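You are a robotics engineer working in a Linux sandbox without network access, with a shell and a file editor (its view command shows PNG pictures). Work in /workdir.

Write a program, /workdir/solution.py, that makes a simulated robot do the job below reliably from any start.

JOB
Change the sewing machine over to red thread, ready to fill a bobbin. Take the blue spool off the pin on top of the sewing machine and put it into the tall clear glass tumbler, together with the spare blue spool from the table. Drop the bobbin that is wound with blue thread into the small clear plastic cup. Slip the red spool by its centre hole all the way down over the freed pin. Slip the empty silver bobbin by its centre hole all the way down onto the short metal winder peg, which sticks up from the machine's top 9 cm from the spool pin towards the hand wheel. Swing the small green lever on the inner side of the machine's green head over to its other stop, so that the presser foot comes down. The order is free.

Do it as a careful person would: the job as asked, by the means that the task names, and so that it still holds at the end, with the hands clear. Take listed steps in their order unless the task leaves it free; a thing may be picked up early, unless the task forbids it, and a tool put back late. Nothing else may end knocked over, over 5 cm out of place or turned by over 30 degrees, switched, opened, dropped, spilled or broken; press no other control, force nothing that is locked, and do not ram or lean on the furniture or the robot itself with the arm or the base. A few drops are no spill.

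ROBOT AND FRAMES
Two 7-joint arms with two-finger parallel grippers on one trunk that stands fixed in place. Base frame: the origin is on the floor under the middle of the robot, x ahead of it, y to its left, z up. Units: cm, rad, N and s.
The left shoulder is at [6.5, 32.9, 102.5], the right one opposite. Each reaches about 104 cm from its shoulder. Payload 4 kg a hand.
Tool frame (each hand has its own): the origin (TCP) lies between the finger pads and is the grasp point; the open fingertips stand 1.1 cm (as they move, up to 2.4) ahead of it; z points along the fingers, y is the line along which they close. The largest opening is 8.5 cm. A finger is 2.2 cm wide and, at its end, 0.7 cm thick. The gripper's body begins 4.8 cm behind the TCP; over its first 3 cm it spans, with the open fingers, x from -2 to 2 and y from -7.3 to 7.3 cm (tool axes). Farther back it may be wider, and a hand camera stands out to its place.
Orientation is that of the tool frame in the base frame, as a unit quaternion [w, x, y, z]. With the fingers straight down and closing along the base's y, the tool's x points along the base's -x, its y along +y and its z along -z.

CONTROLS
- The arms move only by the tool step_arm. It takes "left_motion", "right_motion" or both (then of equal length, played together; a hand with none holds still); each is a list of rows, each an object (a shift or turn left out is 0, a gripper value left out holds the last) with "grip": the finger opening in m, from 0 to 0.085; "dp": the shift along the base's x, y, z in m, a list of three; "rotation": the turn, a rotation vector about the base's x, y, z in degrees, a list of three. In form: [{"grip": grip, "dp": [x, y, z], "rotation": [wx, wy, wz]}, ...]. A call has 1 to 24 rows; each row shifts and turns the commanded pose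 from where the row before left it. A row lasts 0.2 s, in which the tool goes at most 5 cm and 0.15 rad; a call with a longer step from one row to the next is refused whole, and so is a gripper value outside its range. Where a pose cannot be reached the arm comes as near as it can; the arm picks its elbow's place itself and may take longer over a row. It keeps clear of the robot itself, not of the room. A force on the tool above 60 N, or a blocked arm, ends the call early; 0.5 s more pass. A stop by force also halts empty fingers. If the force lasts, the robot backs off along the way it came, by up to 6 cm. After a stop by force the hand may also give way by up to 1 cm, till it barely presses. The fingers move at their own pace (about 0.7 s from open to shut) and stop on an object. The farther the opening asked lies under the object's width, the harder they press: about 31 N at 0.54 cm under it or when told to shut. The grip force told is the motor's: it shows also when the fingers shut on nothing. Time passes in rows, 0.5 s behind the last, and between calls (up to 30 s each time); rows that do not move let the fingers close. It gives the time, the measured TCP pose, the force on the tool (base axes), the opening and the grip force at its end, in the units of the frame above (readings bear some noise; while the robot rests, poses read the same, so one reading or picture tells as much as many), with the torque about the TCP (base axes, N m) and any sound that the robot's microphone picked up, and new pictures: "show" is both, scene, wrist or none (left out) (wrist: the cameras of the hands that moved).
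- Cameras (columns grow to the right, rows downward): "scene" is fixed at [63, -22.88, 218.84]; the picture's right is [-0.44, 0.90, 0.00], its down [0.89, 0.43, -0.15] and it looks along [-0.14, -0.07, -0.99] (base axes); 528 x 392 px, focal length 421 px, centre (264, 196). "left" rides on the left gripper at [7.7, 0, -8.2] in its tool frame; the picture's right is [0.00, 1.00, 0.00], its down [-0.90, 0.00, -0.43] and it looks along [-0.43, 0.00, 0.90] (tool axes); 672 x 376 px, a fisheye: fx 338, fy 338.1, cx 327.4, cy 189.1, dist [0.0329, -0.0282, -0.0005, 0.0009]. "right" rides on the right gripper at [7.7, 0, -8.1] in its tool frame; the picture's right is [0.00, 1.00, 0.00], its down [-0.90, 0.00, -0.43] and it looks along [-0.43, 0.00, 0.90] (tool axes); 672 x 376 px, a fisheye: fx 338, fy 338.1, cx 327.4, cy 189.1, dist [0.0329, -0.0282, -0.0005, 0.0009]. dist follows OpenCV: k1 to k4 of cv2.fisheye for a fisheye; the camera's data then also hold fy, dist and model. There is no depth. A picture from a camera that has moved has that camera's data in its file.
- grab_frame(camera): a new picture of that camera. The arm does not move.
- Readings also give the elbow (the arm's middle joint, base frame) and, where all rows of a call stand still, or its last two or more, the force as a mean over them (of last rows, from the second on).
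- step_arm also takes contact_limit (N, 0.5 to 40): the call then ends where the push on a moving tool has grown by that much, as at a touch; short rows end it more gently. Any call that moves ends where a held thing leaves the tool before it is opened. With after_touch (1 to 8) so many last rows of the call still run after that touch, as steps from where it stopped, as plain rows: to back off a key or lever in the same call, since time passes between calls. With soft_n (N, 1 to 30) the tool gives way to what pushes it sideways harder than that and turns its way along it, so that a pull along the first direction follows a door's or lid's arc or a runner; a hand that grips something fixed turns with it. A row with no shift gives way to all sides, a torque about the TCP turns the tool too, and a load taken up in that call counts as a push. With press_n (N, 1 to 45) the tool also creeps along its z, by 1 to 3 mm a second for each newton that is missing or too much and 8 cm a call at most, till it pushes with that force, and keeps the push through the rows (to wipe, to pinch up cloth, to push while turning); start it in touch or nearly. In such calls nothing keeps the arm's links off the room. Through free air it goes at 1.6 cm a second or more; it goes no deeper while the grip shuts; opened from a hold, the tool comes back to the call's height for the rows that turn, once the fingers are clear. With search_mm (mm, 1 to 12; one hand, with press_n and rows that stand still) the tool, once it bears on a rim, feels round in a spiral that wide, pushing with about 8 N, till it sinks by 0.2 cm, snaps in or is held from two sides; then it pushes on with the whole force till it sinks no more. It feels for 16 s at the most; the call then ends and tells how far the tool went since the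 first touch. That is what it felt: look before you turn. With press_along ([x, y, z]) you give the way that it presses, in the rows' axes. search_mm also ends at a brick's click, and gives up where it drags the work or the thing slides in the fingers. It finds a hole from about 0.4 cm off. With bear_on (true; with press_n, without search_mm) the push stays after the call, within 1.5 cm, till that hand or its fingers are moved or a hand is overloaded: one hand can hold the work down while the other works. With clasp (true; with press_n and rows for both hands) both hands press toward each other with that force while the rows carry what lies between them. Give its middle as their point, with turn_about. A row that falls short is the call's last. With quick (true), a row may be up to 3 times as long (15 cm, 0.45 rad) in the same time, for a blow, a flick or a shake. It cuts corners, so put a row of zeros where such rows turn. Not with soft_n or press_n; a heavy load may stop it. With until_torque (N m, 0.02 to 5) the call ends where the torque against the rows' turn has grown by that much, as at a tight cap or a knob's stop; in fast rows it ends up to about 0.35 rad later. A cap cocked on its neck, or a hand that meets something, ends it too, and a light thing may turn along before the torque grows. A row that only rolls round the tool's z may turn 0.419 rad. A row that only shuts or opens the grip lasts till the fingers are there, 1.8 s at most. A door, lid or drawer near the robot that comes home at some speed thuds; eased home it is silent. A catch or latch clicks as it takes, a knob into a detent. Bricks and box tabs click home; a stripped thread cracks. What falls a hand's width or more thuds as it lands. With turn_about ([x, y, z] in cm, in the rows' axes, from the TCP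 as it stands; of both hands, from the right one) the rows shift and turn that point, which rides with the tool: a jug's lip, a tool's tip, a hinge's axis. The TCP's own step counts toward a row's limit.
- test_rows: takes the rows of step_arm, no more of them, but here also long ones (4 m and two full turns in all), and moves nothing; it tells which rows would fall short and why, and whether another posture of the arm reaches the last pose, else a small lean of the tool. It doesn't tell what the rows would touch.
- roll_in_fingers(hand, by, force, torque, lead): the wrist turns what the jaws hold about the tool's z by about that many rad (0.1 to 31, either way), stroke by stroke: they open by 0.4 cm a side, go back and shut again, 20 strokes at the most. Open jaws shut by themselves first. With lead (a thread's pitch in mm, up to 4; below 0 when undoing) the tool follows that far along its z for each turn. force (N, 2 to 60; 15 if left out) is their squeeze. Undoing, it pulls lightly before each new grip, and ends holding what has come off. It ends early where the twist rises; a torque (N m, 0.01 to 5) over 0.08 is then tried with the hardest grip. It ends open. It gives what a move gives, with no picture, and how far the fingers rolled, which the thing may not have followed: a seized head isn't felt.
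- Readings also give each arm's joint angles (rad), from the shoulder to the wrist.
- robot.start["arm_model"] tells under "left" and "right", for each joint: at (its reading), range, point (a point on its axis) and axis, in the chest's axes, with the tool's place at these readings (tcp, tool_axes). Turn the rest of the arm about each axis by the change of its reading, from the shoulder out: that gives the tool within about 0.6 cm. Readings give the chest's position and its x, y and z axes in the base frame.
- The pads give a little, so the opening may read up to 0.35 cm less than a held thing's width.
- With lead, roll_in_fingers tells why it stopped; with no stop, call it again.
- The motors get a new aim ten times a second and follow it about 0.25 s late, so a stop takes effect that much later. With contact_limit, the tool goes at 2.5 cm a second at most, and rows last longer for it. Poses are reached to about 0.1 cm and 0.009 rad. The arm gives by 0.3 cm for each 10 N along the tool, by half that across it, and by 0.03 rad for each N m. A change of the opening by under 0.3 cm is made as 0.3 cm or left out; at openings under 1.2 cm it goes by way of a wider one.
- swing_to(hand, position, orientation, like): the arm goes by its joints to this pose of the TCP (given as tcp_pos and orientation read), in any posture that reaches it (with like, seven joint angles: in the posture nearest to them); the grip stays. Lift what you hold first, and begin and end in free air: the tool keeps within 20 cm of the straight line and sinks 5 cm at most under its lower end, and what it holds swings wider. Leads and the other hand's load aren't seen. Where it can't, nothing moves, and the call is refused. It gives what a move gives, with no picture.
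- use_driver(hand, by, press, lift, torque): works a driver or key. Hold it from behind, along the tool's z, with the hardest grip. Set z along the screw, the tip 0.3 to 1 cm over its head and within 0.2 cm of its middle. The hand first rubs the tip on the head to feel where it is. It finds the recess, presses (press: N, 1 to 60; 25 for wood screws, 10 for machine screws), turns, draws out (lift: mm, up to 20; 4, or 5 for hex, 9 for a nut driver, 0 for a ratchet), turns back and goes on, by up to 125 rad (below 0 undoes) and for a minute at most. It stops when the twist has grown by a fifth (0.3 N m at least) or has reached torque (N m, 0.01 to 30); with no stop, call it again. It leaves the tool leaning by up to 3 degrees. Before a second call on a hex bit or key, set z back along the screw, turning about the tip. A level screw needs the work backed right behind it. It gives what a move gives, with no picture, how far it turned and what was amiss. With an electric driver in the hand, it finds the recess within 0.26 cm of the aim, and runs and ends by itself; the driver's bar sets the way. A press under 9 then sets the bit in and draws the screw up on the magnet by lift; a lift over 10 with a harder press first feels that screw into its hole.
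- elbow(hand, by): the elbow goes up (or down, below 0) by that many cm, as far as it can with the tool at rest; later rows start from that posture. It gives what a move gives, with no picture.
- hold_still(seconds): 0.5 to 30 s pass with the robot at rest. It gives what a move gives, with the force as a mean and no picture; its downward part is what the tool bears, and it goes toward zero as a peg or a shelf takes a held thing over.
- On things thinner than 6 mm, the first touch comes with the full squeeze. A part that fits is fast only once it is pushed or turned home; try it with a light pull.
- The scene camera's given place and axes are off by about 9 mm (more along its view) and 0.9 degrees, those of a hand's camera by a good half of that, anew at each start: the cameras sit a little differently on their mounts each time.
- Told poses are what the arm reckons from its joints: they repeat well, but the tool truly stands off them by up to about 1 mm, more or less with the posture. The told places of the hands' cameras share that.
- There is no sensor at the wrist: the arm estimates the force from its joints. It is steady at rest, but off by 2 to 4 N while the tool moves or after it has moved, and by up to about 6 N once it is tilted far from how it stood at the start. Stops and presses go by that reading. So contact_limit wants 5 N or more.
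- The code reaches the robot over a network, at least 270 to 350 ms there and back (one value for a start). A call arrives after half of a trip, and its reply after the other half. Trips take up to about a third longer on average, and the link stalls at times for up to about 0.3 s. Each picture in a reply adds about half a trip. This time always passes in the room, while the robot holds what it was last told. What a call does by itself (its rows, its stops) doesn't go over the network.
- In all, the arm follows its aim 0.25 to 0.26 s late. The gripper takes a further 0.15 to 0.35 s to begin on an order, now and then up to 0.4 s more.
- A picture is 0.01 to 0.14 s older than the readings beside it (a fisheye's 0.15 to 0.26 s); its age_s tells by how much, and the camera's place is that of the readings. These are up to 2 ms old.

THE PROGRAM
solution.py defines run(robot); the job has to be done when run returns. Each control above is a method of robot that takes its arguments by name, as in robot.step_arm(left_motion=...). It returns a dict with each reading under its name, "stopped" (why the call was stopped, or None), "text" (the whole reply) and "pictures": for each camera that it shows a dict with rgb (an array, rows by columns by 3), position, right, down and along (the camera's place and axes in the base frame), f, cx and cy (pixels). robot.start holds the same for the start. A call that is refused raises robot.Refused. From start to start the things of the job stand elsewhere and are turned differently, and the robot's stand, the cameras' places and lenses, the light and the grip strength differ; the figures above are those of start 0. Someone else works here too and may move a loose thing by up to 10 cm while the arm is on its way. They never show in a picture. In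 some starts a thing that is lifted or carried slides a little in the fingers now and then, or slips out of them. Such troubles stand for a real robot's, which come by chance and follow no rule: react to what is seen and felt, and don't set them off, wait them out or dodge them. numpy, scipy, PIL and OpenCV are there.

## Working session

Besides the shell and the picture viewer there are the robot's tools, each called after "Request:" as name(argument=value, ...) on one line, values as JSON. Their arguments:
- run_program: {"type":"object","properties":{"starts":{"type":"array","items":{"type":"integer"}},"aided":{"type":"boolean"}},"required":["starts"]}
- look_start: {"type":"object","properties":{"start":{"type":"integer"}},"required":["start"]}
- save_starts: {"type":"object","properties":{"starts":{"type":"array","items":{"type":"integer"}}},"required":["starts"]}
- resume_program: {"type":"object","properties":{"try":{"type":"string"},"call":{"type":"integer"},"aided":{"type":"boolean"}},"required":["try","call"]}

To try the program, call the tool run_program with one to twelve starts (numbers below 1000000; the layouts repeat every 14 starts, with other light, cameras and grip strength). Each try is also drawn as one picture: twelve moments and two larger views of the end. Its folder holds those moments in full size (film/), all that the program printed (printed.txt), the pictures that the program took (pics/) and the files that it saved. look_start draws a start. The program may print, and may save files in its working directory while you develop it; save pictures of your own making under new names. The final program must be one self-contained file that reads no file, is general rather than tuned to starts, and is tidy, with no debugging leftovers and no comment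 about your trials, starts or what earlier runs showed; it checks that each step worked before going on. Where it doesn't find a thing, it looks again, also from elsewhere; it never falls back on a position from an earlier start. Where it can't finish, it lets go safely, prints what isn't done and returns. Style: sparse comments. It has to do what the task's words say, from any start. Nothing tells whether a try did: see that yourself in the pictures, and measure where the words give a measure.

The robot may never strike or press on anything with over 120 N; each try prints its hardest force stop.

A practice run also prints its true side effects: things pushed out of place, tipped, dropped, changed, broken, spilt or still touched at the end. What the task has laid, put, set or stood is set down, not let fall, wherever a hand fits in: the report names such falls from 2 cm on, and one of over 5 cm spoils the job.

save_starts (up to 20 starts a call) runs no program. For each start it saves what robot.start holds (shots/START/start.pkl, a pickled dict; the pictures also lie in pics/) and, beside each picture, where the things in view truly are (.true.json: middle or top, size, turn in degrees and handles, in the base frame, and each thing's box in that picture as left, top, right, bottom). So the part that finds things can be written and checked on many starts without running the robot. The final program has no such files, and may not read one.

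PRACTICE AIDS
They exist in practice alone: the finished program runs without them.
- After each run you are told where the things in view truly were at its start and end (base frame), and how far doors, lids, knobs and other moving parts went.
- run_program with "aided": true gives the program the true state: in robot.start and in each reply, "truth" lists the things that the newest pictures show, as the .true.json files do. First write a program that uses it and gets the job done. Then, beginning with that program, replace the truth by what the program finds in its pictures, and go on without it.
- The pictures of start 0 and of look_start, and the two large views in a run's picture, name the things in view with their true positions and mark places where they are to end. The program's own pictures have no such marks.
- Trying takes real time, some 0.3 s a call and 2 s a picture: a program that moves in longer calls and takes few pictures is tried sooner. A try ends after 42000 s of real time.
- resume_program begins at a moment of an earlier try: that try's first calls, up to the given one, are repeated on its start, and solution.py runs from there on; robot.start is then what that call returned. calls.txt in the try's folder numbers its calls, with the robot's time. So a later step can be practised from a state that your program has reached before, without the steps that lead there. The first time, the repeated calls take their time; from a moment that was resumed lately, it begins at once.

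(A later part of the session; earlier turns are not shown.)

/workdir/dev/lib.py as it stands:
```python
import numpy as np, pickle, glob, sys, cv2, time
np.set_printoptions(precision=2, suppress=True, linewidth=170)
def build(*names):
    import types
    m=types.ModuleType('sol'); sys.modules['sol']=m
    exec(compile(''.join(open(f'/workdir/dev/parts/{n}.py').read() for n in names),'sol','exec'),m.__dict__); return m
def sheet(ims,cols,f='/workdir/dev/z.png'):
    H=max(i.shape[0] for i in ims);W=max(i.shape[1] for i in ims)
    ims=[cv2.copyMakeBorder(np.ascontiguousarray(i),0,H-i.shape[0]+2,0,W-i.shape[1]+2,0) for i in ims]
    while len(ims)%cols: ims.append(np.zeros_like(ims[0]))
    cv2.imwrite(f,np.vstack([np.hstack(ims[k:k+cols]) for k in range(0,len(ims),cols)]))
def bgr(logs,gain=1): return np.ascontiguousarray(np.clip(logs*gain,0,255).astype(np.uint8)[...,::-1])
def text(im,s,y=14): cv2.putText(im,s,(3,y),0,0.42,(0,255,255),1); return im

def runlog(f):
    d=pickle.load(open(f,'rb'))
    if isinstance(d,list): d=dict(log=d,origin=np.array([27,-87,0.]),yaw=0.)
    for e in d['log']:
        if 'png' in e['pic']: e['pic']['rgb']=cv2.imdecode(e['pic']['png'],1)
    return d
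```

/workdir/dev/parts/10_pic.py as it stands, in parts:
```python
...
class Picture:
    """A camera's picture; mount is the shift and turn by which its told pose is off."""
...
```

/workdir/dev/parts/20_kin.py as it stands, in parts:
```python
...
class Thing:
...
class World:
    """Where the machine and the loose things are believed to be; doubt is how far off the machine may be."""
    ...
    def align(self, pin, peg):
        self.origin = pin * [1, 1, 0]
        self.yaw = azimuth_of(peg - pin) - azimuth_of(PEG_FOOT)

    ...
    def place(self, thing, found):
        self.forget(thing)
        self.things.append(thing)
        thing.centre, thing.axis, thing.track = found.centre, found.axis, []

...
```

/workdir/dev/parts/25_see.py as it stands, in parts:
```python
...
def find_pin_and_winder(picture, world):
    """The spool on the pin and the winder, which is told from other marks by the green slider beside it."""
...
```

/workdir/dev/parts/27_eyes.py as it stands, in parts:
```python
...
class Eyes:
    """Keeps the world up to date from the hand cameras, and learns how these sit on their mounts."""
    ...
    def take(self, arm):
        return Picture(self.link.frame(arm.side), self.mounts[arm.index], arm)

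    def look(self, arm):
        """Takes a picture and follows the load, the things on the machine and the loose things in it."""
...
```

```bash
        vias = vias[good & (self.chain.slack(vias) > 0)]
        length = sum(np.linalg.norm((vias - q) * [2, 2, 2, 2, 1, 1, 1], axis=1) for q in ends)
        for via in vias[np.argsort(length)][:120]:
            if self.swing_is_clear(ends[0], via, goal) and self.swing_is_clear(via, ends[1], goal):
                return [ends[0], via, ends[1], posture]
        return None

    def swing(self, posture, pose=None):
        start = self.q
        if pose is None and np.abs(posture - start).max() < 0.01:
            return
        p, r = self.chain.forward(start + np.linspace(0, 1, 21)[:, None] * (posture - start))[:2]
        stray = np.linalg.norm(p - np.linspace(p[0], p[-1], 21), axis=1).max()
        if stray > 12 or p[:, 2].min() < min(p[0, 2], p[-1, 2]) - 3:
            self.swing((start + posture) / 2)
            self.swing(posture, pose)
            return
        p, r = pose or (p[-1], r[-1])
        x, y, z, w = Rotation.from_matrix(r).as_quat().tolist()
        self.link.call('swing_to', hand=self.side, position=p.tolist(), orientation=[w, x, y, z], like=posture.tolist())
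        self.aim = (p, r)
        self.check_arrival()

    def swing_round(self, posture, pose):
        route = self.joint_route(posture)
        if route is None:
            raise NoWay('no clear way leads there')
        for q in route[:-1]:
            self.swing(q)
        self.swing(posture, pose)

    def reach(self, ways):
        """Brings the hand to the first pose of the best option, and returns that option."""
        plans = self.plans(ways)
        straight = [self.straight_plan(ways, option) for option in list(dict.fromkeys(p.option for p in plans))[:4]]
        setting_out = self.aim
        for plan in sorted(plans[:8] + [plan for plan in straight if plan], key=lambda plan: plan.cost):
            if plan.route and self.aim is setting_out:
                self.move(*plan.route)
                return plan.option
            with suppress(NoWay):
                self.swing_round(plan.posture, plan.option.poses[0])
                return plan.option
        raise NoWay('no clear way leads there')

    def back_off(self):
        """Leaves tight quarters, straight up or else backward."""
        p, r = self.aim
        for way in (UP, -r[:, 2]):
            path = p + np.arange(20)[:, None] * way
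            gaps = self.travel_gap(path, r)
            end = np.argmax(gaps > 1)
            if gaps[end] > 1 and gaps[:end + 1].min() > gaps[0] - 0.3:
                self.move((path[end], r), shift=1.5)
                return

    def park(self):
        self.back_off()
        try:
            self.swing_round(self.rest, self.rest_pose)
        except NoWay:
            self.reach(Ways([Option([(self.rest_pose[0], tool_axes(azimuth, 0))]) for azimuth in AZIMUTHS]))
            self.rest, self.rest_pose = self.q, self.aim

    def check_arrival(self):
        stopped = self.link.last['stopped']
        p, r = self.pose
        if stopped or np.linalg.norm(p - self.aim[0]) > 0.8 or np.linalg.norm(turn_between(r, self.aim[1])) > 0.06:
            self.aim = (p, r)
            raise Trouble(f'the {self.side} hand did not arrive: {stopped}')

    def rows(self, poses, shift):
        """Rows in the steps that the robot resolves, so that the aim stays its commanded pose."""
        rows = []
        for pose in poses:
            for p, r in zip(*glide(*self.aim, *pose, shift)):
                step = np.round(p - self.aim[0], 2)
                spin = np.round(np.degrees(turn_between(self.aim[1], r)), 2)
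                self.aim = (self.aim[0] + step, turn(rad(spin)) @ self.aim[1])
                rows.append({'dp': (step / 100).tolist(), 'rotation': spin.tolist()})
        return rows

    def play(self, rows, **limits):
        """Tells whether the rows were stopped; a load that is gone is a trouble."""
        stopped = any(self.link.call('step_arm', **{f'{self.side}_motion': rows[k:k + 24]}, **limits)['stopped']
                      for k in range(0, len(rows), 24))
        if stopped:
            self.aim = self.pose
        if self.load and self.opening < 1.4 * self.load.kind.radius:
            raise Trouble(f'the {self.load.kind.name} left the fingers')
        return stopped

    def move(self, *poses, shift=4.0):
        self.play(self.rows(poses, shift))
        self.check_arrival()

    def feel(self, *poses, limit=8.0):
        """A slow move that ends at a touch; tells whether there was one."""
        return self.play(self.rows(poses, 0.5), contact_limit=limit)

    def press(self, *places, shift=0.25):
        """Aims at places that the hand may be kept from, and returns where it rests."""
        if self.play(self.rows([(place, self.aim[1]) for place in places], shift) + [{}]):
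            raise Trouble(f'the {self.side} hand was stopped: {self.link.last["stopped"]}')
        return self.pose[0]

    def creep(self, goal, give, step):
        """Goes down step by step till the hand lags behind by give more than before; tells whether it did."""
        lag = self.pose[0][2] - self.aim[0][2]
        places = glide(*self.aim, goal, self.aim[1], step)[0]
        return any(self.press(place)[2] - place[2] > lag + give for place in places)

    def ease(self):
        """Stops pressing down."""
        self.press(np.r_[self.aim[0][:2], self.pose[0][2]], shift=0.5)

    def grip(self, opening):
        self.link.call('step_arm', **{f'{self.side}_motion': [{'grip': float(opening) / 100}]})
''')
sub('27_eyes.py','''        data = self.link.robot.grab_frame(camera=arm.side)['pictures'][arm.side]
        return Picture(data, self.mounts[arm.index], arm)''','''        return Picture(self.link.frame(arm.side), self.mounts[arm.index], arm)''')
sub('00_head.py',"from dataclasses import","from contextlib import suppress\nfrom dataclasses import")
sub('20_kin.py',"def finger_reach(opening):","PAD_SPHERES = 16\n\n\ndef finger_reach(opening):")
sub('20_kin.py','''"""The hand as rows of x, y, z, radius in the tool frame; the radii include a margin."""''','''"""The hand as rows of x, y, z, radius in the tool frame, the pads first; the radii include a margin."""''')

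open('40_job.py','w').write('''

# ---------------------------------------------------------------- grasps and places

@dataclass
class Grasp:
    """The pads' point, across from their middle and back from their tip, that meets the thing's axis at a height."""
    tilt: float
    across: float
    back: float
    height: float
    cost: float = 0.0

    def load(self, kind):
        """The thing in the tool frame."""
        axis = UP @ tool_axes(0, self.tilt)
        hold = np.array([self.across, 0, finger_reach(1.9 * kind.radius) - self.back])
        return Thing(kind, hold + (kind.height / 2 - self.height) * axis, axis)


def firm_grasps(kind, tilts):
    """Grasps for the tilts in degrees, the first being the best liked."""
    if kind.height == RED_SPOOL.height:
        return [Grasp(rad(tilt), 0, 1.4, 3.7, 0.6 * k) for k, tilt in enumerate(tilts)]
    return [Grasp(rad(tilt), -0.85 * np.sin(rad(tilt)), 0.5, 0.85, 0.6 * k) for k, tilt in enumerate(tilts)]


def tip_grasps(across, lean):
    """Grasps at a spool's very top, which leave the fingers room in the tumbler."""
    return [Grasp(rad(tilt) + lean, across, 0.5, 4.5) for tilt in (12, 2, 21, 28, 35, 44)]


def carrying(load, foot, azimuth, lean=0.0):
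    """The hand's pose that stands the load on its foot, leaning toward the azimuth."""
    r = tool_axes(azimuth, np.arctan2(load.axis[0], -load.axis[2]) - lean)
    return foot - r @ load.foot, r


def viewing(point, distance, slant, azimuth=None):
    options = []
    for farther, steeper, toward in product((0, 5, 11), (0, 14, -12), AZIMUTHS):
        r = tool_axes(toward, rad(slant - steeper + 17))
        eye = point - (distance + farther) * tool_axes(toward, rad(slant - steeper))[:, 2]
        wish = 0 if azimuth is None else 8 * np.linalg.norm(heading(toward) - heading(azimuth))
        options.append(Option([(eye - r @ CAMERA_PLACE, r)], 0.15 * farther + 0.08 * abs(steeper) + wish))
    return Ways(options)


def picking(thing, grasp, skip=()):
    """View, hover, grasp and lift."""
    load, options = grasp.load(thing.kind), []
    lift = max(TRAVEL_Z + 1.5 - thing.foot[2], 5.2)
    for azimuth in AZIMUTHS:
        p, r = at = carrying(load, thing.foot, azimuth)
        view = p - 8 * r[:, 2] + 2 * UP
        view[2] = max(view[2], TRAVEL_Z + 5)
        options.append(Option([(view, r), raised(at, thing.kind.height - grasp.height + 2.5), at, raised(at, lift)]))
    return Ways(options, 2 * thing.kind.radius + 1.2, (thing, 'pin', 'peg', *skip))


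def setting_down(load, spot):
    ats = [carrying(load, spot, azimuth) for azimuth in AZIMUTHS]
    options = [Option([raised(at, TRAVEL_Z + 1.5 - spot[2]), raised(at, 3), at]) for at in ats]
    return Ways(options, 2 * load.kind.radius + 1.0)


def threading(load, seat, top):
    """Beside the pin with its foot in view, above it, and down over it."""
    options = []
    for azimuth in AZIMUTHS:
        at = carrying(load, seat.top, azimuth)
        above = raised(at, top - seat.top[2] + 1.5)
        options.append(Option([(above[0] - 3.4 * load.kind.radius * heading(azimuth), at[1]), above, at]))
    return Ways(options, 2 * load.kind.radius + 0.5, ('pin', 'peg'))


def peeking(load, vessel, azimuth, lean=0.0):
    return carrying(load, np.r_[vessel.centre[:2], TRAVEL_Z + 2] - 4.5 * heading(azimuth), azimuth, lean)


def dropping(load, cup):
    ats = [carrying(load, cup.top - 0.9 * UP, azimuth) for azimuth in AZIMUTHS]
    options = [Option([peeking(load, cup, azimuth), raised(at, 4), at]) for azimuth, at in zip(AZIMUTHS, ats)]
    return Ways(options, 2 * load.kind.radius + 0.5, (cup,))


def deepest_foot(load, offset, lean):
    """How low the spool's foot gets at this offset in the tumbler before the opened fingers meet the glass."""
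    p, r = carrying(load, np.array([offset, 0, 0]), 0, lean)
    edges = p + finger_edges(3.3) @ r.T
    for foot in TUMBLER_FLOOR + np.arange(0.5, 4.5, 0.1):
        heights = edges[:, 2] + foot
        room = np.interp(heights, *TUMBLER_INSIDE) + 0.03 - np.hypot(edges[:, 0], edges[:, 1])
        if np.all((room > 0) | (heights > TUMBLER_INSIDE[0][1] + 0.1)):
            break
    return foot


def stowing(load, tumbler, taken):
    """Two spools only just fit: the first leans into the near half, the second goes opposite to it."""
    if taken is None:
        slots = [(-1.65, FIRST_LEAN, AZIMUTHS, 0 * AZIMUTHS)]
    else:
        turns = rad(np.arange(-40, 41, 8))
        slots = [(offset, 0, azimuth_of(-offset * taken) + turns, 12 * turns ** 2) for offset in (1.58, -1.58)]
    options = []
    for offset, lean, azimuths, costs in slots:
        foot = deepest_foot(load, offset, lean)
        fall = foot - TUMBLER_FLOOR
        for azimuth, cost in zip(azimuths, costs):
            at = carrying(load, np.r_[tumbler.centre[:2], foot] + offset * heading(azimuth), azimuth, lean)
            poses = [peeking(load, tumbler, azimuth, lean), raised(at, tumbler.top[2] + 1.5 - foot), at]
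            options.append(Option(poses, cost + 2 * fall + 6 * max(fall - 1.8, 0)))
    return Ways(options, 3.3, (tumbler,))


def lever_pushing(world):
    """The shut fingertips come down on the lever and follow its arc."""
    options = []
    for tilt, azimuth in product(rad([55, 70]), rad(np.arange(-120, -29, 15))):
        r = tool_axes(world.yaw + azimuth, tilt)
        arc = []
        for angle in np.linspace(LEVER_UP, LEVER_DOWN, 6):
            touch = LEVER_PIVOT + turn([angle, 0, 0]) @ [0, 4.1, LEVER_RADIUS]
            arc.append((world.to_base(touch) - r @ [-1.1, 0, finger_reach(0) - 0.1], r))
        above = raised(arc[0], 1.5)
        options.append(Option([(above[0] - 9 * r[:, 2], r), above, *arc], 2 * abs(azimuth + rad(80))))
    return Ways(options, 0.1, ('lever',))


# ---------------------------------------------------------------- the job

class Job:
    def __init__(self, robot):
        self.link, self.world = Link(robot), World()
        self.eyes = Eyes(self.link, self.world)
        self.arms = [Arm(self.link, self.world, index) for index in (0, 1)]
        self.arms[0].other, self.arms[1].other = self.arms[::-1]
        self.arm = self.held = self.taken = self.pin = self.peg = None
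        self.used, self.spare, self.red = Thing(BLUE_SPOOL), Thing(BLUE_SPOOL), Thing(RED_SPOOL)
        self.wound, self.empty = Thing(BLUE_BOBBIN), Thing(EMPTY_BOBBIN)
        self.tumbler, self.cup = Thing(TUMBLER), Thing(CUP)
        self.stowed = 0

    def work(self):
        """Does the steps, trying again those that fail; returns the ones left."""
        steps = {'spare blue spool into the tumbler': lambda: self.stow(self.spare),
                 'blue spool from the pin into the tumbler': lambda: self.stow(self.used),
                 'red spool onto the pin': self.mount_spool,
                 'empty bobbin onto the winder peg': self.mount_bobbin,
                 'blue bobbin into the cup': self.drop_bobbin,
                 'presser foot down': self.lower_foot}
        if any(self.attempt(self.survey) for _ in range(3)):
            for _ in range(3):
                for name, step in list(steps.items()):
                    if self.attempt(step) or self.attempt(step):
                        del steps[name]
        if self.held:
            self.attempt(self.recover)
        self.attempt(lambda: self.use(None))
        return list(steps)

    def attempt(self, step):
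        try:
            step()
            return True
        except Trouble as trouble:
            print('Trouble:', trouble)
        for _ in range(3):
            with suppress(Trouble):
                self.recover()
                break
        return False

    def recover(self):
        """Gets the hand free and empty."""
        arm = self.arm
        if self.held and arm.opening < 0.6:
            self.lose(self.release())
        if arm:
            arm.back_off()
        if self.held:
            for spot in self.free_spots(arm):
                if np.isfinite(arm.effort(setting_down(arm.load, spot))):
                    self.set_down(spot)
                    return

    def use(self, arm):
        if self.arm and self.arm is not arm:
            self.arm.park()
        self.arm = arm

    def preference(self, arm):
        return 0 if arm is self.arm else 2 if arm in self.eyes.calibrated else 3

    def best_arm(self, ways):
        efforts = {arm: arm.effort(ways) + self.preference(arm) for arm in self.arms}
        if np.isinf(min(efforts.values())):
            raise NoWay('neither arm gets there')
        return min(efforts, key=efforts.get)

    # -------- looking

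    def view(self, *where):
        self.arm.reach(viewing(*where))
        return self.eyes.look(self.arm)

    def circle(self, point):
        """Looks at a point from several sides, which tells how the hand's camera sits."""
        self.view(point, 26, 20)
        azimuth = azimuth_of(self.arm.aim[1][:, 0])
        for distance, slant, aside in ((19, 20, -35), (19, 20, 35), (24, 40, 0)):
            self.view(point, distance, slant, azimuth + rad(aside))
        self.eyes.calibrated.add(self.arm)

    def survey(self):
        world, eyes = self.world, self.eyes
        self.use(None)
        score, world.origin, world.yaw = find_machine(Picture(self.link.frame('scene')))
        if score < 0.2:
            raise Trouble('the sewing machine is not in view')
        world.doubt = 3.0
        point = world.to_base([-3, 1, 112])
        self.use(self.best_arm(viewing(point, 32, 20)))
        for azimuth in (None, *(world.yaw - rad([90, 30, 150]))):
            self.arm.reach(viewing(point, 32, 20, azimuth))
            found = find_pin_and_winder(eyes.take(self.arm), world)
            if found:
                break
        else:
            raise Trouble('the spool pin and the winder are not in view')
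        spool, self.peg = found
        world.place(self.used, spool)
        world.align(self.used.centre, self.peg.centre)
        world.doubt = 1.0
        eyes.fixed, eyes.loose = [self.used, self.peg], [self.tumbler, self.cup, self.spare, self.red, self.wound, self.empty]
        eyes.look(self.arm)
        self.circle(world.to_base([-3, 1, 112]))
        world.align(self.used.centre, self.peg.centre)
        world.doubt = 0.0
        self.pin = standing_on(FELT, world.to_base(PIN_FOOT) - FELT.height * UP)
        with suppress(Trouble):
            self.search(*eyes.loose)

    def search(self, *things):
        """Looks for those of the things whose place is not known: where they last were, then all over the table."""
        world = self.world
        places = [np.r_[thing.centre[:2], TABLE_Z + 2] for thing in things
                  if thing not in world.things and thing.centre is not None]
        places += [world.to_base([x, 27, TABLE_Z + 2]) for x in (18, 0, 36)]
        for azimuth, place in product((None, *(world.yaw - rad([90, 20]))), places):
            if all(thing in world.things for thing in things):
                return
            with suppress(NoWay):
                self.view(place, 32, 38, azimuth)
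        missing = [thing.kind.name for thing in things if thing not in world.things]
        if missing:
            raise Trouble('not found: ' + ', '.join(missing))

    def approach(self, make_ways, target=None, peek=None):
        """Goes to the second pose of the best option, checking by eye at both poses that it still suits."""
        arm, eyes = self.arm, self.eyes
        for _ in range(5):
            ways = make_ways()
            planned = option = arm.reach(ways)
            index = ways.options.index(planned)
            if not arm.load:
                arm.grip(ways.opening)
            for k in (0, 1):
                if k:
                    arm.move(option.poses[1], shift=2)
                picture = eyes.look(arm)
                if peek and not k:
                    peek(picture)
                ways = make_ways()
                option = ways.options[index]
                unseen = target in eyes.loose and target not in eyes.seen
                if unseen or np.linalg.norm(option.poses[2][0] - planned.poses[2][0]) > 1 or not arm.is_clear(ways, option):
                    break
            else:
                return option
            arm.move(planned.poses[0])
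            if unseen:
                self.world.forget(target)
                self.search(target)
        raise Trouble('the way keeps changing')

    # -------- taking and leaving

    def choose(self, thing, grasps, placing):
        """The arms and grasps that can place the thing, and the best of them that can also pick it."""
        able, best, least = [], None, np.inf
        for grasp, arm in product(grasps, self.arms):
            cost = grasp.cost + self.preference(arm)
            cost += arm.effort(placing(grasp.load(thing.kind))) if cost + 3 < least else np.inf
            if np.isfinite(cost):
                able.append((cost, arm, grasp))
                cost += arm.effort(picking(thing, grasp)) if cost + 1 < least else np.inf
                if cost < least:
                    best, least = (arm, grasp), cost
        return [choice for _, *choice in sorted(able, key=lambda entry: entry[0])], best

    def fetch(self, thing, grasps, placing):
        """Picks the thing in a way that suits its place, if need be from a better spot on the table."""
        if self.held:
            raise Trouble(f'the {self.held.kind.name} is still in hand')
        self.search(thing)
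        able, best = self.choose(thing, grasps, placing)
        if not best and able:
            self.shift_aside(thing, *able[0])
            _, best = self.choose(thing, grasps, placing)
        if not best:
            raise NoWay(f'no grasp suits the {thing.kind.name}')
        self.pick(thing, *best)

    def shift_aside(self, thing, next_arm, next_grasp):
        for spot in self.free_spots(next_arm):
            if np.isfinite(next_arm.effort(picking(standing_on(thing.kind, spot), next_grasp))):
                _, best = self.choose(thing, firm_grasps(thing.kind, (45, 25, 5, 58)), partial(setting_down, spot=spot))
                if best:
                    self.pick(thing, *best)
                    self.set_down(spot)
                    return

    def free_spots(self, arm):
        """Roomy spots on the table, those handiest for the arm first."""
        world = self.world
        local = level_grid(np.arange(-12, 39, 2.0), np.arange(18, 34, 2.0), TABLE_Z).reshape(-1, 3)
        spots, room = world.to_base(local), box_gap(local, list(MACHINE_BOXES.values())) - 2
        for thing in world.things:
            if thing.centre[2] < TRAVEL_Z:
                room = np.minimum(room, np.linalg.norm((spots - thing.centre)[:, :2], axis=1) - thing.kind.radius)
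        cost = 0.15 * np.abs(np.linalg.norm((spots - arm.chain.shoulder)[:, :2], axis=1) - 52) - np.minimum(room, 9)
        chosen = []
        for k in np.argsort(cost):
            if room[k] > 4 and all(np.linalg.norm(spots[k] - spot) > 5 for spot in chosen):
                chosen.append(spots[k])
        return chosen[:8]

    def pick(self, thing, arm, grasp):
        self.use(arm)
        if arm not in self.eyes.calibrated:
            self.circle(np.r_[thing.centre[:2], max(thing.centre[2], TRAVEL_Z + 2)])
        _, hover, at, lifted = self.approach(lambda: picking(thing, grasp), thing).poses
        if arm.feel(hover, at) and arm.pose[0][2] > at[0][2] + 0.4:
            raise Trouble(f'the fingers met something above the {thing.kind.name}')
        arm.grip(0)
        if not 0.8 < arm.opening / 2 / thing.kind.radius < 1.1:
            arm.grip(2 * thing.kind.radius + 1.2)
            raise Trouble(f'the fingers missed the {thing.kind.name}')
        self.held, arm.load = thing, grasp.load(thing.kind)
        self.world.forget(thing)
        self.eyes.ignore(thing)
        self.eyes.fit_load(self.eyes.take(arm), arm)
        arm.move(lifted, shift=1.5)

    def release(self):
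        thing, arm = self.held, self.arm
        there = arm.load.carried_by(*arm.pose)
        thing.centre, thing.axis, thing.track = there.centre, there.axis, []
        self.held = arm.load = None
        return thing

    def let_go(self, opening):
        self.arm.ease()
        self.arm.grip(max(opening, self.arm.opening + 0.35))
        return self.release()

    def lose(self, thing):
        self.world.forget(thing)
        self.eyes.ignore(thing)
        self.eyes.loose.append(thing)

    def set_down(self, spot):
        arm, kind = self.arm, self.held.kind
        clear, _, at = self.approach(lambda: setting_down(arm.load, spot)).poses
        arm.move(raised(at, 0.8), shift=1)
        arm.creep(at[0] - UP, 0.15, 0.25)
        thing = self.let_go(2 * kind.radius + 1.0)
        self.world.place(thing, standing_on(kind, np.r_[thing.centre[:2], TABLE_Z]))
        self.eyes.loose.append(thing)
        arm.move(clear, shift=2)

    # -------- the steps

    def stow(self, spool):
        tumbler = self.tumbler
        self.search(tumbler)
        grasps = tip_grasps(-0.65, FIRST_LEAN) if self.taken is None else tip_grasps(0.65, 0)
        self.fetch(spool, grasps, lambda load: stowing(load, tumbler, self.taken))
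        arm = self.arm
        peek, above, at = self.approach(lambda: stowing(arm.load, tumbler, self.taken), tumbler, self.count_spools).poses
        place = tumbler.centre
        inside = raised(above, TUMBLER_FLOOR + 5.7 - arm.load.carried_by(*above).foot[2])
        if arm.feel(above, inside):
            raise Trouble('the spool met the tumbler')
        self.check_unmoved(tumbler, place)
        if self.taken is None or self.pass_neighbour(inside[0]):
            arm.creep(at[0], 0.3, 0.5)
        self.let_go(3.3)
        arm.move(above, peek, shift=1.5)
        if not self.verify(tumbler, lambda picture: self.count_spools(picture) > self.stowed or self.shows_blue(picture, tumbler)):
            self.lose(spool)
            raise Trouble('the spool is not in the tumbler')
        self.stowed += 1

    def count_spools(self, picture):
        """Counts the spools that stand in the tumbler, and notes where a single one stands."""
        spools = self.eyes.inside(picture, self.tumbler, BLUE_SPOOL, TUMBLER_FLOOR)
        if len(spools) == 1:
            self.taken = (spools[0].centre - self.tumbler.centre) * [1, 1, 0]
        return len(spools)

    def pass_neighbour(self, start):
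        """Lowers the held spool past the top of the one in the tumbler, out where the glass is wider."""
        arm = self.arm
        foot = (arm.load.carried_by(start, arm.aim[1]).foot - self.tumbler.centre) * [1, 1, 0]
        wide = 3.25 - np.linalg.norm(foot - self.taken)
        for more in (0, 0.15, 0.3):
            out = start + np.clip(wide + more, more, 0.3 + more / 2) * unit(foot)
            arm.press(np.r_[arm.aim[0][:2], start[2]], out)
            if not arm.creep(out - 1.4 * UP, 0.2, 0.3):
                return not arm.creep(start - 2.4 * UP, 0.4, 0.5)
        return False

    def check_unmoved(self, vessel, place):
        self.eyes.look(self.arm)
        if np.linalg.norm(vessel.centre - place) > 1.2:
            raise Trouble(f'the {vessel.kind.name} has been moved')

    def shows_blue(self, picture, vessel):
        """Whether a reel that did not stay upright shows its thread in the vessel."""
        grid = level_grid(*[np.linspace(-0.5, 0.5, 21) * vessel.kind.radius] * 2, 2).reshape(-1, 3)
        return share_of(picture, vessel.foot + grid, 2, 0.15) > 0.03

    def verify(self, thing, test):
        """Tests a picture from here, then pictures of the thing from elsewhere."""
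        if test(self.eyes.look(self.arm)):
            return True
        return any(test(self.view(thing.top, distance, slant)) for distance, slant in ((27, 8), (22, 30)))

    def drop_bobbin(self):
        cup = self.cup
        self.search(cup)
        self.fetch(self.wound, firm_grasps(BLUE_BOBBIN, (25, 10, 45, 58)), partial(dropping, cup=cup))
        arm = self.arm
        peek, above, at = self.approach(lambda: dropping(arm.load, cup), cup).poses
        place = cup.centre
        if arm.feel(above, at):
            raise Trouble('the hand met the cup')
        self.check_unmoved(cup, place)
        self.let_go(2.5)
        arm.move(above, peek, shift=1.5)
        if not self.verify(cup, lambda picture: self.eyes.inside(picture, cup, BLUE_BOBBIN, CUP_FLOOR) or self.shows_blue(picture, cup)):
            self.lose(self.wound)
            raise Trouble('the bobbin is not in the cup')

    def mount_spool(self):
        if self.used in self.eyes.fixed:
            raise Trouble('the pin is not free')
        self.thread(self.red, self.pin, PIN_TOP, clearance=0.09, firm=0.5)

    def mount_bobbin(self):
        self.thread(self.empty, self.peg, PEG_TOP, clearance=0.04, firm=1.3)

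    def thread(self, reel, seat, top, clearance, firm):
        """Slips a reel over a pin; firm is the hand's lag by which it is pushed home."""
        eyes = self.eyes
        self.fetch(reel, firm_grasps(reel.kind, (45, 30, 15, 56)), partial(threading, seat=seat, top=top))
        arm = self.arm
        eyes.ignore(seat)
        eyes.fixed.append(seat)
        beside, above, at = self.approach(lambda: threading(arm.load, seat, top)).poses
        arm.move(above)
        self.find_hole(at[0] + (top - seat.top[2]) * UP, clearance)
        for give in (firm, firm, 0.6 * firm):
            arm.creep(np.r_[arm.aim[0][:2], at[0][2] - 4], give, 0.4)
            eyes.fit_load(eyes.take(arm), arm)
            if arm.load.carried_by(*arm.pose).foot[2] < seat.top[2] + 0.25:
                break
        if arm.load.carried_by(*arm.pose).foot[2] > top - 0.8:
            raise Trouble(f'the {reel.kind.name} does not go over the {seat.kind.name}')
        self.let_go(2 * reel.kind.radius + 0.5)
        eyes.ignore(seat)
        self.world.place(reel, standing_on(reel.kind, np.r_[reel.foot[:2], seat.top[2]]))
        arm.move(raised(above, 0.5), raised(beside, 0.5), shift=2)
        if not self.verify(reel, partial(self.is_seated, reel=reel, seat=seat)):
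            if reel not in eyes.fixed:
                self.lose(reel)
            raise Trouble(f'the {reel.kind.name} is not down on the {seat.kind.name}')
        eyes.ignore(reel)

    def is_seated(self, picture, reel, seat):
        found, fit = settle(picture, reel, [*sliding(0.08), [0, 0, 1.2, 0, 0, 0]])
        if not is_there(picture, found, fit):
            return False
        if found.foot[2] < seat.top[2] + 0.5:
            return True
        self.world.place(reel, found)
        self.eyes.fixed.append(reel)
        return False

    def find_hole(self, entry, clearance):
        """Taps the reel on the pin's tip, each time where its hole most likely is, till it sinks."""
        arm = self.arm
        grid = level_grid(*[np.arange(-0.6, 0.61, 0.02)] * 2, 0)
        away = np.linalg.norm(grid, axis=-1)
        prior = sum(weight * np.exp(-0.5 * (away / spread) ** 2) for weight, spread in ((1, 0.06), (0.06, 0.14), (0.004, 0.3)))
        spot = np.array([clearance + 0.13, 0, 0])
        arm.press(entry + spot + 0.7 * UP, shift=0.5)
        if not arm.creep(entry + spot - 0.9 * UP, 0.25, 0.15):
            return
        depth, taps, bias = arm.aim[0][2] - entry[2], [arm.pose[0] - entry], np.zeros(3)
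        for _ in range(70):
            sunk = [tap[2] < np.percentile(taps, 80, axis=0)[2] - 0.07 for tap in taps]
            if sunk[-1]:
                return
            belief = prior.copy()
            for tap, went_in in zip(taps, sunk):
                near = np.exp(-(np.linalg.norm((grid - tap)[..., :2], axis=-1) / clearance) ** 4)
                belief *= near + 0.02 if went_in else 1 - 0.9 * near
            bias += 0.4 * (taps[-1] - spot) * [1, 1, 0]
            spot = grid.reshape(-1, 3)[ndimage.gaussian_filter(belief, 35 * clearance).argmax()]
            low = entry + spot - bias + depth * UP
            arm.press(arm.aim[0] + 0.8 * UP, arm.aim[0] + 0.8 * UP, low + 0.8 * UP, low + 0.8 * UP, low, low, shift=0.3)
            taps.append(arm.pose[0] - entry)
        raise Trouble('the hole was not found')

    def lower_foot(self):
        if self.held:
            raise Trouble(f'the {self.held.kind.name} is still in hand')
        ways = lever_pushing(self.world)
        self.use(self.best_arm(ways))
        arm = self.arm
        if arm not in self.eyes.calibrated:
            self.circle(self.pin.centre + 3 * UP)
        clear, above, *arc = arm.reach(ways).poses
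        arm.grip(0)
        arm.move(above)
        if not arm.feel(*arc, limit=35):
            arm.creep(arc[-1][0] - 2.5 * UP, 0.3, 0.2)
        arm.ease()
        arm.move(raised(arm.aim, 0.6), (arm.aim[0] + 0.6 * UP - 4 * clear[1][:, 2], clear[1]), clear, shift=2)
        if not lever_is_down(self.eyes.take(arm), self.world):
            raise Trouble('the lever is not down')


def run(robot):
    for step in Job(robot).work():
        print('Not done:', step)
''')
sub('00_head.py',"field, replace\n","field, replace\nfrom functools import partial\nfrom itertools import product\n")
sub('00_head.py',"CUP_FLOOR = 80.3\n","CUP_FLOOR = 80.3\nFIRST_LEAN = rad(8)\n")
sub('00_head.py',"np.array([-8.5, 2, 109.4]), 111.3","np.array([-8.5, 2, 109.4]), 111.25")
E
cat > /workdir/dev/parts/90_dev.py <<'E'


# ---------------------------------------------------------------- DEV LOGGING
import pickle, time, traceback, sys as _sys
np.set_printoptions(precision=2, suppress=True, linewidth=200)
LOG, JOB = [], []
NAMES = {4.0: 'tumbler', 3.0: 'dosing cup', 1.55: 'thread spool', 1.05: 'bobbin', 1.75: 'spool pin', 0.85: 'bobbin winder'}


def _true(T, thing):
    c = [t for t in T or [] if t['name'] == NAMES[thing.kind.radius]]
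    return min(c, key=lambda t: np.linalg.norm(np.array(t.get('centre', t.get('top'))) - thing.centre), default=None)


def _frame(self, camera):
    r = self.robot.grab_frame(camera=camera)
    job = JOB[0]
    names = [f.name for f in traceback.extract_stack()[:-1] if f.name not in ('take', 'look', '_look', 'wrapped', '<lambda>', '<genexpr>', 'attempt', 'work')]
    pic = dict(r['pictures'][camera]); pic['png'] = cv2.imencode('.png', pic.pop('rgb'))[1]
    arm = job.arm
    state = lambda t: (t.kind.name, None if t.centre is None else t.centre.copy(), t.axis.copy())
    LOG.append(dict(tag='.'.join(names[-3:]), side=camera, pic=pic, truth=r.get('truth'), t=self.last['t'], pose=arm and arm.pose, opening=arm and arm.opening,
                    load=arm and arm.load and state(arm.load), mounts=job.eyes.mounts.copy(), origin=job.world.origin, yaw=job.world.yaw,
                    things=[state(t) for t in job.world.things + job.eyes.fixed]))
    return r['pictures'][camera]
Link.frame = _frame


def _report(arm, things):
    T = LOG[-1]['truth']; out = []
    for t in things:
        u = _true(T, t)
        out.append(t.kind.name.replace(' ', '_') + ('' if not u else str((t.centre - np.array(u.get('centre', u.get('top'))))[:2])))
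    return ' '.join(out)


_old_look = Eyes.look
def _look(self, arm):
    t0 = time.process_time(); before = {t: t.centre.copy() for t in self.world.things}
    picture = _old_look(self, arm)
    print(f"  [{len(LOG) - 1}] t{LOG[-1]['t']:.0f} {LOG[-1]['tag']} {arm.side[0]} cpu{time.process_time() - t0:.1f}:", _report(arm, self.seen))
    for t, c in before.items():
        if np.linalg.norm(t.centre - c) > 1 and arm in self.calibrated: print('   MOVED', t.kind.name, t.centre - c)
    return picture
Eyes.look = _look

_old_fit = Eyes.fit_load
def _fit(self, picture, arm):
    before = arm.load
    _old_fit(self, picture, arm)
    held = arm.load.carried_by(*arm.pose); u = _true(LOG[-1]['truth'], held)
    pitch = lambda l: np.degrees(np.arctan2(l.axis[0], -l.axis[2]))
    s = f'    load[{len(LOG) - 1}] {arm.load.centre} pitch {pitch(arm.load):.1f} change {arm.load.centre - before.centre} {pitch(arm.load) - pitch(before):.1f} op {arm.opening}'
    if u: s += f" err {held.centre - u['centre']} tilt {u['tilt']} believed {np.degrees(np.arccos(held.axis[2])):.0f}"
    print(s)
Eyes.fit_load = _fit


def _trace(cls, name, show=None):
    old = getattr(cls, name)
    def wrapped(self, *a, **k):
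        t0 = time.process_time()
        if cls is Job and not show: print(f'{name}', *[x.kind.name if isinstance(x, Thing) else x.side if isinstance(x, Arm) else f'tilt{np.degrees(x.tilt):.0f}' if isinstance(x, Grasp) else JOB[0].world.to_machine(x) if isinstance(x, np.ndarray) and x.shape == (3,) else '' for x in a], 't', self.link.last['t'])
        r = old(self, *a, **k)
        if show: print('   ', name, show(self, a, r), f'cpu{time.process_time() - t0:.1f}')
        return r
    setattr(cls, name, wrapped)
for _n in 'survey stow drop_bobbin mount_spool mount_bobbin lower_foot pick set_down recover shift_aside find_hole lose'.split(): _trace(Job, _n)
_trace(Job, 'choose', lambda s, a, r: ([(x.side[0], round(np.degrees(g.tilt))) for x, g in r[0]], r[1] and (r[1][0].side, round(np.degrees(r[1][1].tilt)))))
_trace(Job, 'count_spools', lambda s, a, r: (r, s.taken))
_trace(Job, 'pass_neighbour', lambda s, a, r: r)
_trace(Job, 'shows_blue', lambda s, a, r: r)
_trace(Job, 'is_seated', lambda s, a, r: r)
_trace(Job, 'let_go', lambda s, a, r: (r.foot, s.arm.opening))
_trace(Arm, 'park', lambda s, a, r: s.side)
_trace(Arm, 'reach', lambda s, a, r: f"{s.side} az {(np.degrees(azimuth_of(s.aim[1][:, 0]) - s.world.yaw) + 180) % 360 - 180:.0f} q {s.q}")
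_trace(Arm, 'creep', lambda s, a, r: f"{r} left {s.pose[0] - a[0]} lag {s.pose[0] - s.aim[0]} F {s.reading('wrist_force')}")
_trace(Arm, 'feel', lambda s, a, r: f"{r} left {s.pose[0] - a[-1][0]}")
_old_press = Arm.press
def _press(self, *a, **k):
    r = _old_press(self, *a, **k)
    f = _sys._getframe(1)
    if f.f_code.co_name == 'find_hole': print('      tap', r - f.f_locals['entry'], self.reading('wrist_force'))
    return r
Arm.press = _press
_old_call = Link.call
def _call(self, control, **k):
    try: r = _old_call(self, control, **k)
    except NoWay as e: print('   REFUSED', e); raise
    if r['stopped']: print('   STOPPED', r['stopped'], 't', r['t'])
    for line in r['text'].split('\n'):
        if 'sound' in line or 'heard' in line: print('   SOUND', line, 't', r['t'])
    return r
Link.call = _call


def run(robot):
    JOB.append(Job(robot))
    try:
        for step in JOB[0].work(): print('Not done:', step)
    except Exception:
        print('CRASH', traceback.format_exc())
    print('mounts', JOB[0].eyes.mounts / MOUNT_SPREAD, 'end t', JOB[0].link.last['t'])
    pickle.dump(dict(log=LOG[:110]), open('log.pkl', 'wb'))
E
cat > /workdir/dev/mk.sh <<'E'
#!/bin/bash
cd /workdir/dev/parts
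cat 00_head.py 10_pic.py 20_kin.py 25_see.py 27_eyes.py 30_arm.py 40_job.py > /workdir/solution.py
for extra in "$@"; do cat $extra.py >> /workdir/solution.py; done
cd /workdir; python3 -c "import ast,sys;exec(compile(open('solution.py').read(),'s','exec'),{'__name__':'__main__'})" && wc -l solution.py
E
chmod +x /workdir/dev/mk.sh; /workdir/dev/mk.sh 90_dev
```

```text
1708 solution.py
```

```bash
cd /workdir/dev; wc -l parts/*; cat >> lib.py <<'E'

ALL=('00_head','10_pic','20_kin','25_see','27_eyes','30_arm','40_job')
class FakeArm:
    def __init__(s,side): s.side=side; s.index=int(side=='right'); s.load=None
    def set(s,e,S=None):
        s.pose=e['pose']; s.opening=e['opening']; s.pic=e['pic']
        if S and e.get('load'): s.load=thing(S,e['load'])
        else: s.load=None
        return s
    def frame(s,c): return s.pic
def thing(S,st):
    k=[v for v in vars(S).values() if isinstance(v,S.Kind) and v.name==st[0]][0]
    return S.Thing(k,st[1],st[2])
def picture(S,e):
    a=FakeArm(e['side']).set(e,S); W=S.World(); W.origin,W.yaw=e['origin'],e['yaw']; W.things=[thing(S,t) for t in e['things'] if t[0] not in('winder peg','spool pin')]
    return S.Picture(e['pic'],e['mounts'][a.index],a),W,a
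E
cat > b3.py <<'E'
from lib import *
S=build(*ALL)
d=runlog('../runs/013_start1/log.pkl'); L=d['log']
arm=FakeArm('right'); W=S.World(); W.origin,W.yaw=d['origin']+[2,-3,0],d['yaw']+0.2
E=S.Eyes(arm,W)
arm.set(L[0]); t=time.time(); sp,peg=S.find_pin_and_winder(E.take(arm),W); print(sp.centre,peg.centre,time.time()-t)
used=S.Thing(S.BLUE_SPOOL); W.place(used,sp); W.align(used.centre,peg.centre); E.fixed=[used,peg]
E.loose=[S.Thing(k) for k in (S.TUMBLER,S.CUP,S.BLUE_SPOOL,S.RED_SPOOL,S.BLUE_BOBBIN,S.EMPTY_BOBBIN)]
NAMES = {4.0: 'tumbler', 3.0: 'dosing cup', 1.55: 'thread spool', 1.05: 'bobbin', 1.75: 'spool pin', 0.85: 'bobbin winder'}
T=sum([e['truth'] for e in L[:7]],[])
def err(th): return min((th.centre-np.array(t.get('centre',t.get('top'))) for t in T if t['name']==NAMES[th.kind.radius]),key=np.linalg.norm)[:2]
for k in [0,1,2,3,4,5,6,7,13,14]:
    arm.set(L[k]); t=time.time(); E.look(arm)
    if k==3: E.calibrated.add(arm)
    print(k,round(time.time()-t,1),E.mounts[1]/S.MOUNT_SPREAD,' '.join(f'{t.kind.name}{err(t)}' for t in E.seen))
E
python3 b3.py
```

```text
   110 parts/00_head.py
    54 parts/10_pic.py
   218 parts/20_kin.py
   206 parts/25_see.py
   132 parts/27_eyes.py
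   334 parts/30_arm.py
   550 parts/40_job.py
   104 parts/90_dev.py
    57 parts/base.py
    26 parts/ex1.py
    17 parts/t_ex.py
   306 parts/t_job.py
  2114 total
[ 80.15 -42.51 111.6 ] [ 73.04 -46.91 109.2 ] 0.17926740646362305
0 0.5 [0. 0. 0. 0. 0. 0.] blue spool[-0.45 -0.11] winder peg[-0.16  0.05]
1 0.6 [ 0.05 -0.21 -0.02  0.1  -0.04 -0.01] blue spool[-0.3  -0.09]
2 0.6 [-0.13 -0.18 -0.06  0.37  0.11  0.02] winder peg[0.02 0.12]
3 0.6 [ 0.21 -0.15 -0.8   0.4   0.09  0.04] blue spool[-0.19 -0.18] winder peg[ 0.16 -0.02]
4 0.8 [ 0.21 -0.16 -0.79  0.4   0.09  0.04] red spool[-0.06 -0.04]
5 0.8 [ 0.21 -0.16 -0.79  0.4   0.09  0.04] tumbler[ 0.02 -0.14] blue spool[-0.11 -0.02] blue bobbin[-0.21 -0.03]
6 0.8 [ 0.16 -0.08 -1.15  0.45  0.22  0.51] blue spool[-0.03 -0.04] blue bobbin[-0.04 -0.05] cup[-0.02 -0.08]
7 0.4 [ 0.16 -0.08 -1.15  0.45  0.22  0.51] 
13 0.4 [ 0.1  -0.1  -1.32  0.35  0.35  0.48] tumbler[-0.07 -0.08] blue spool[-0.01 -0.01] red spool[-0.04  0.01] blue bobbin[-0.06 -0.08]
14 0.4 [ 0.04 -0.23 -1.33  0.08  0.52  0.5 ] tumbler[-0.06 -0.11] blue spool[ 0.03 -0.04] red spool[-0.01 -0.02] blue bobbin[-0.06 -0.13]
```

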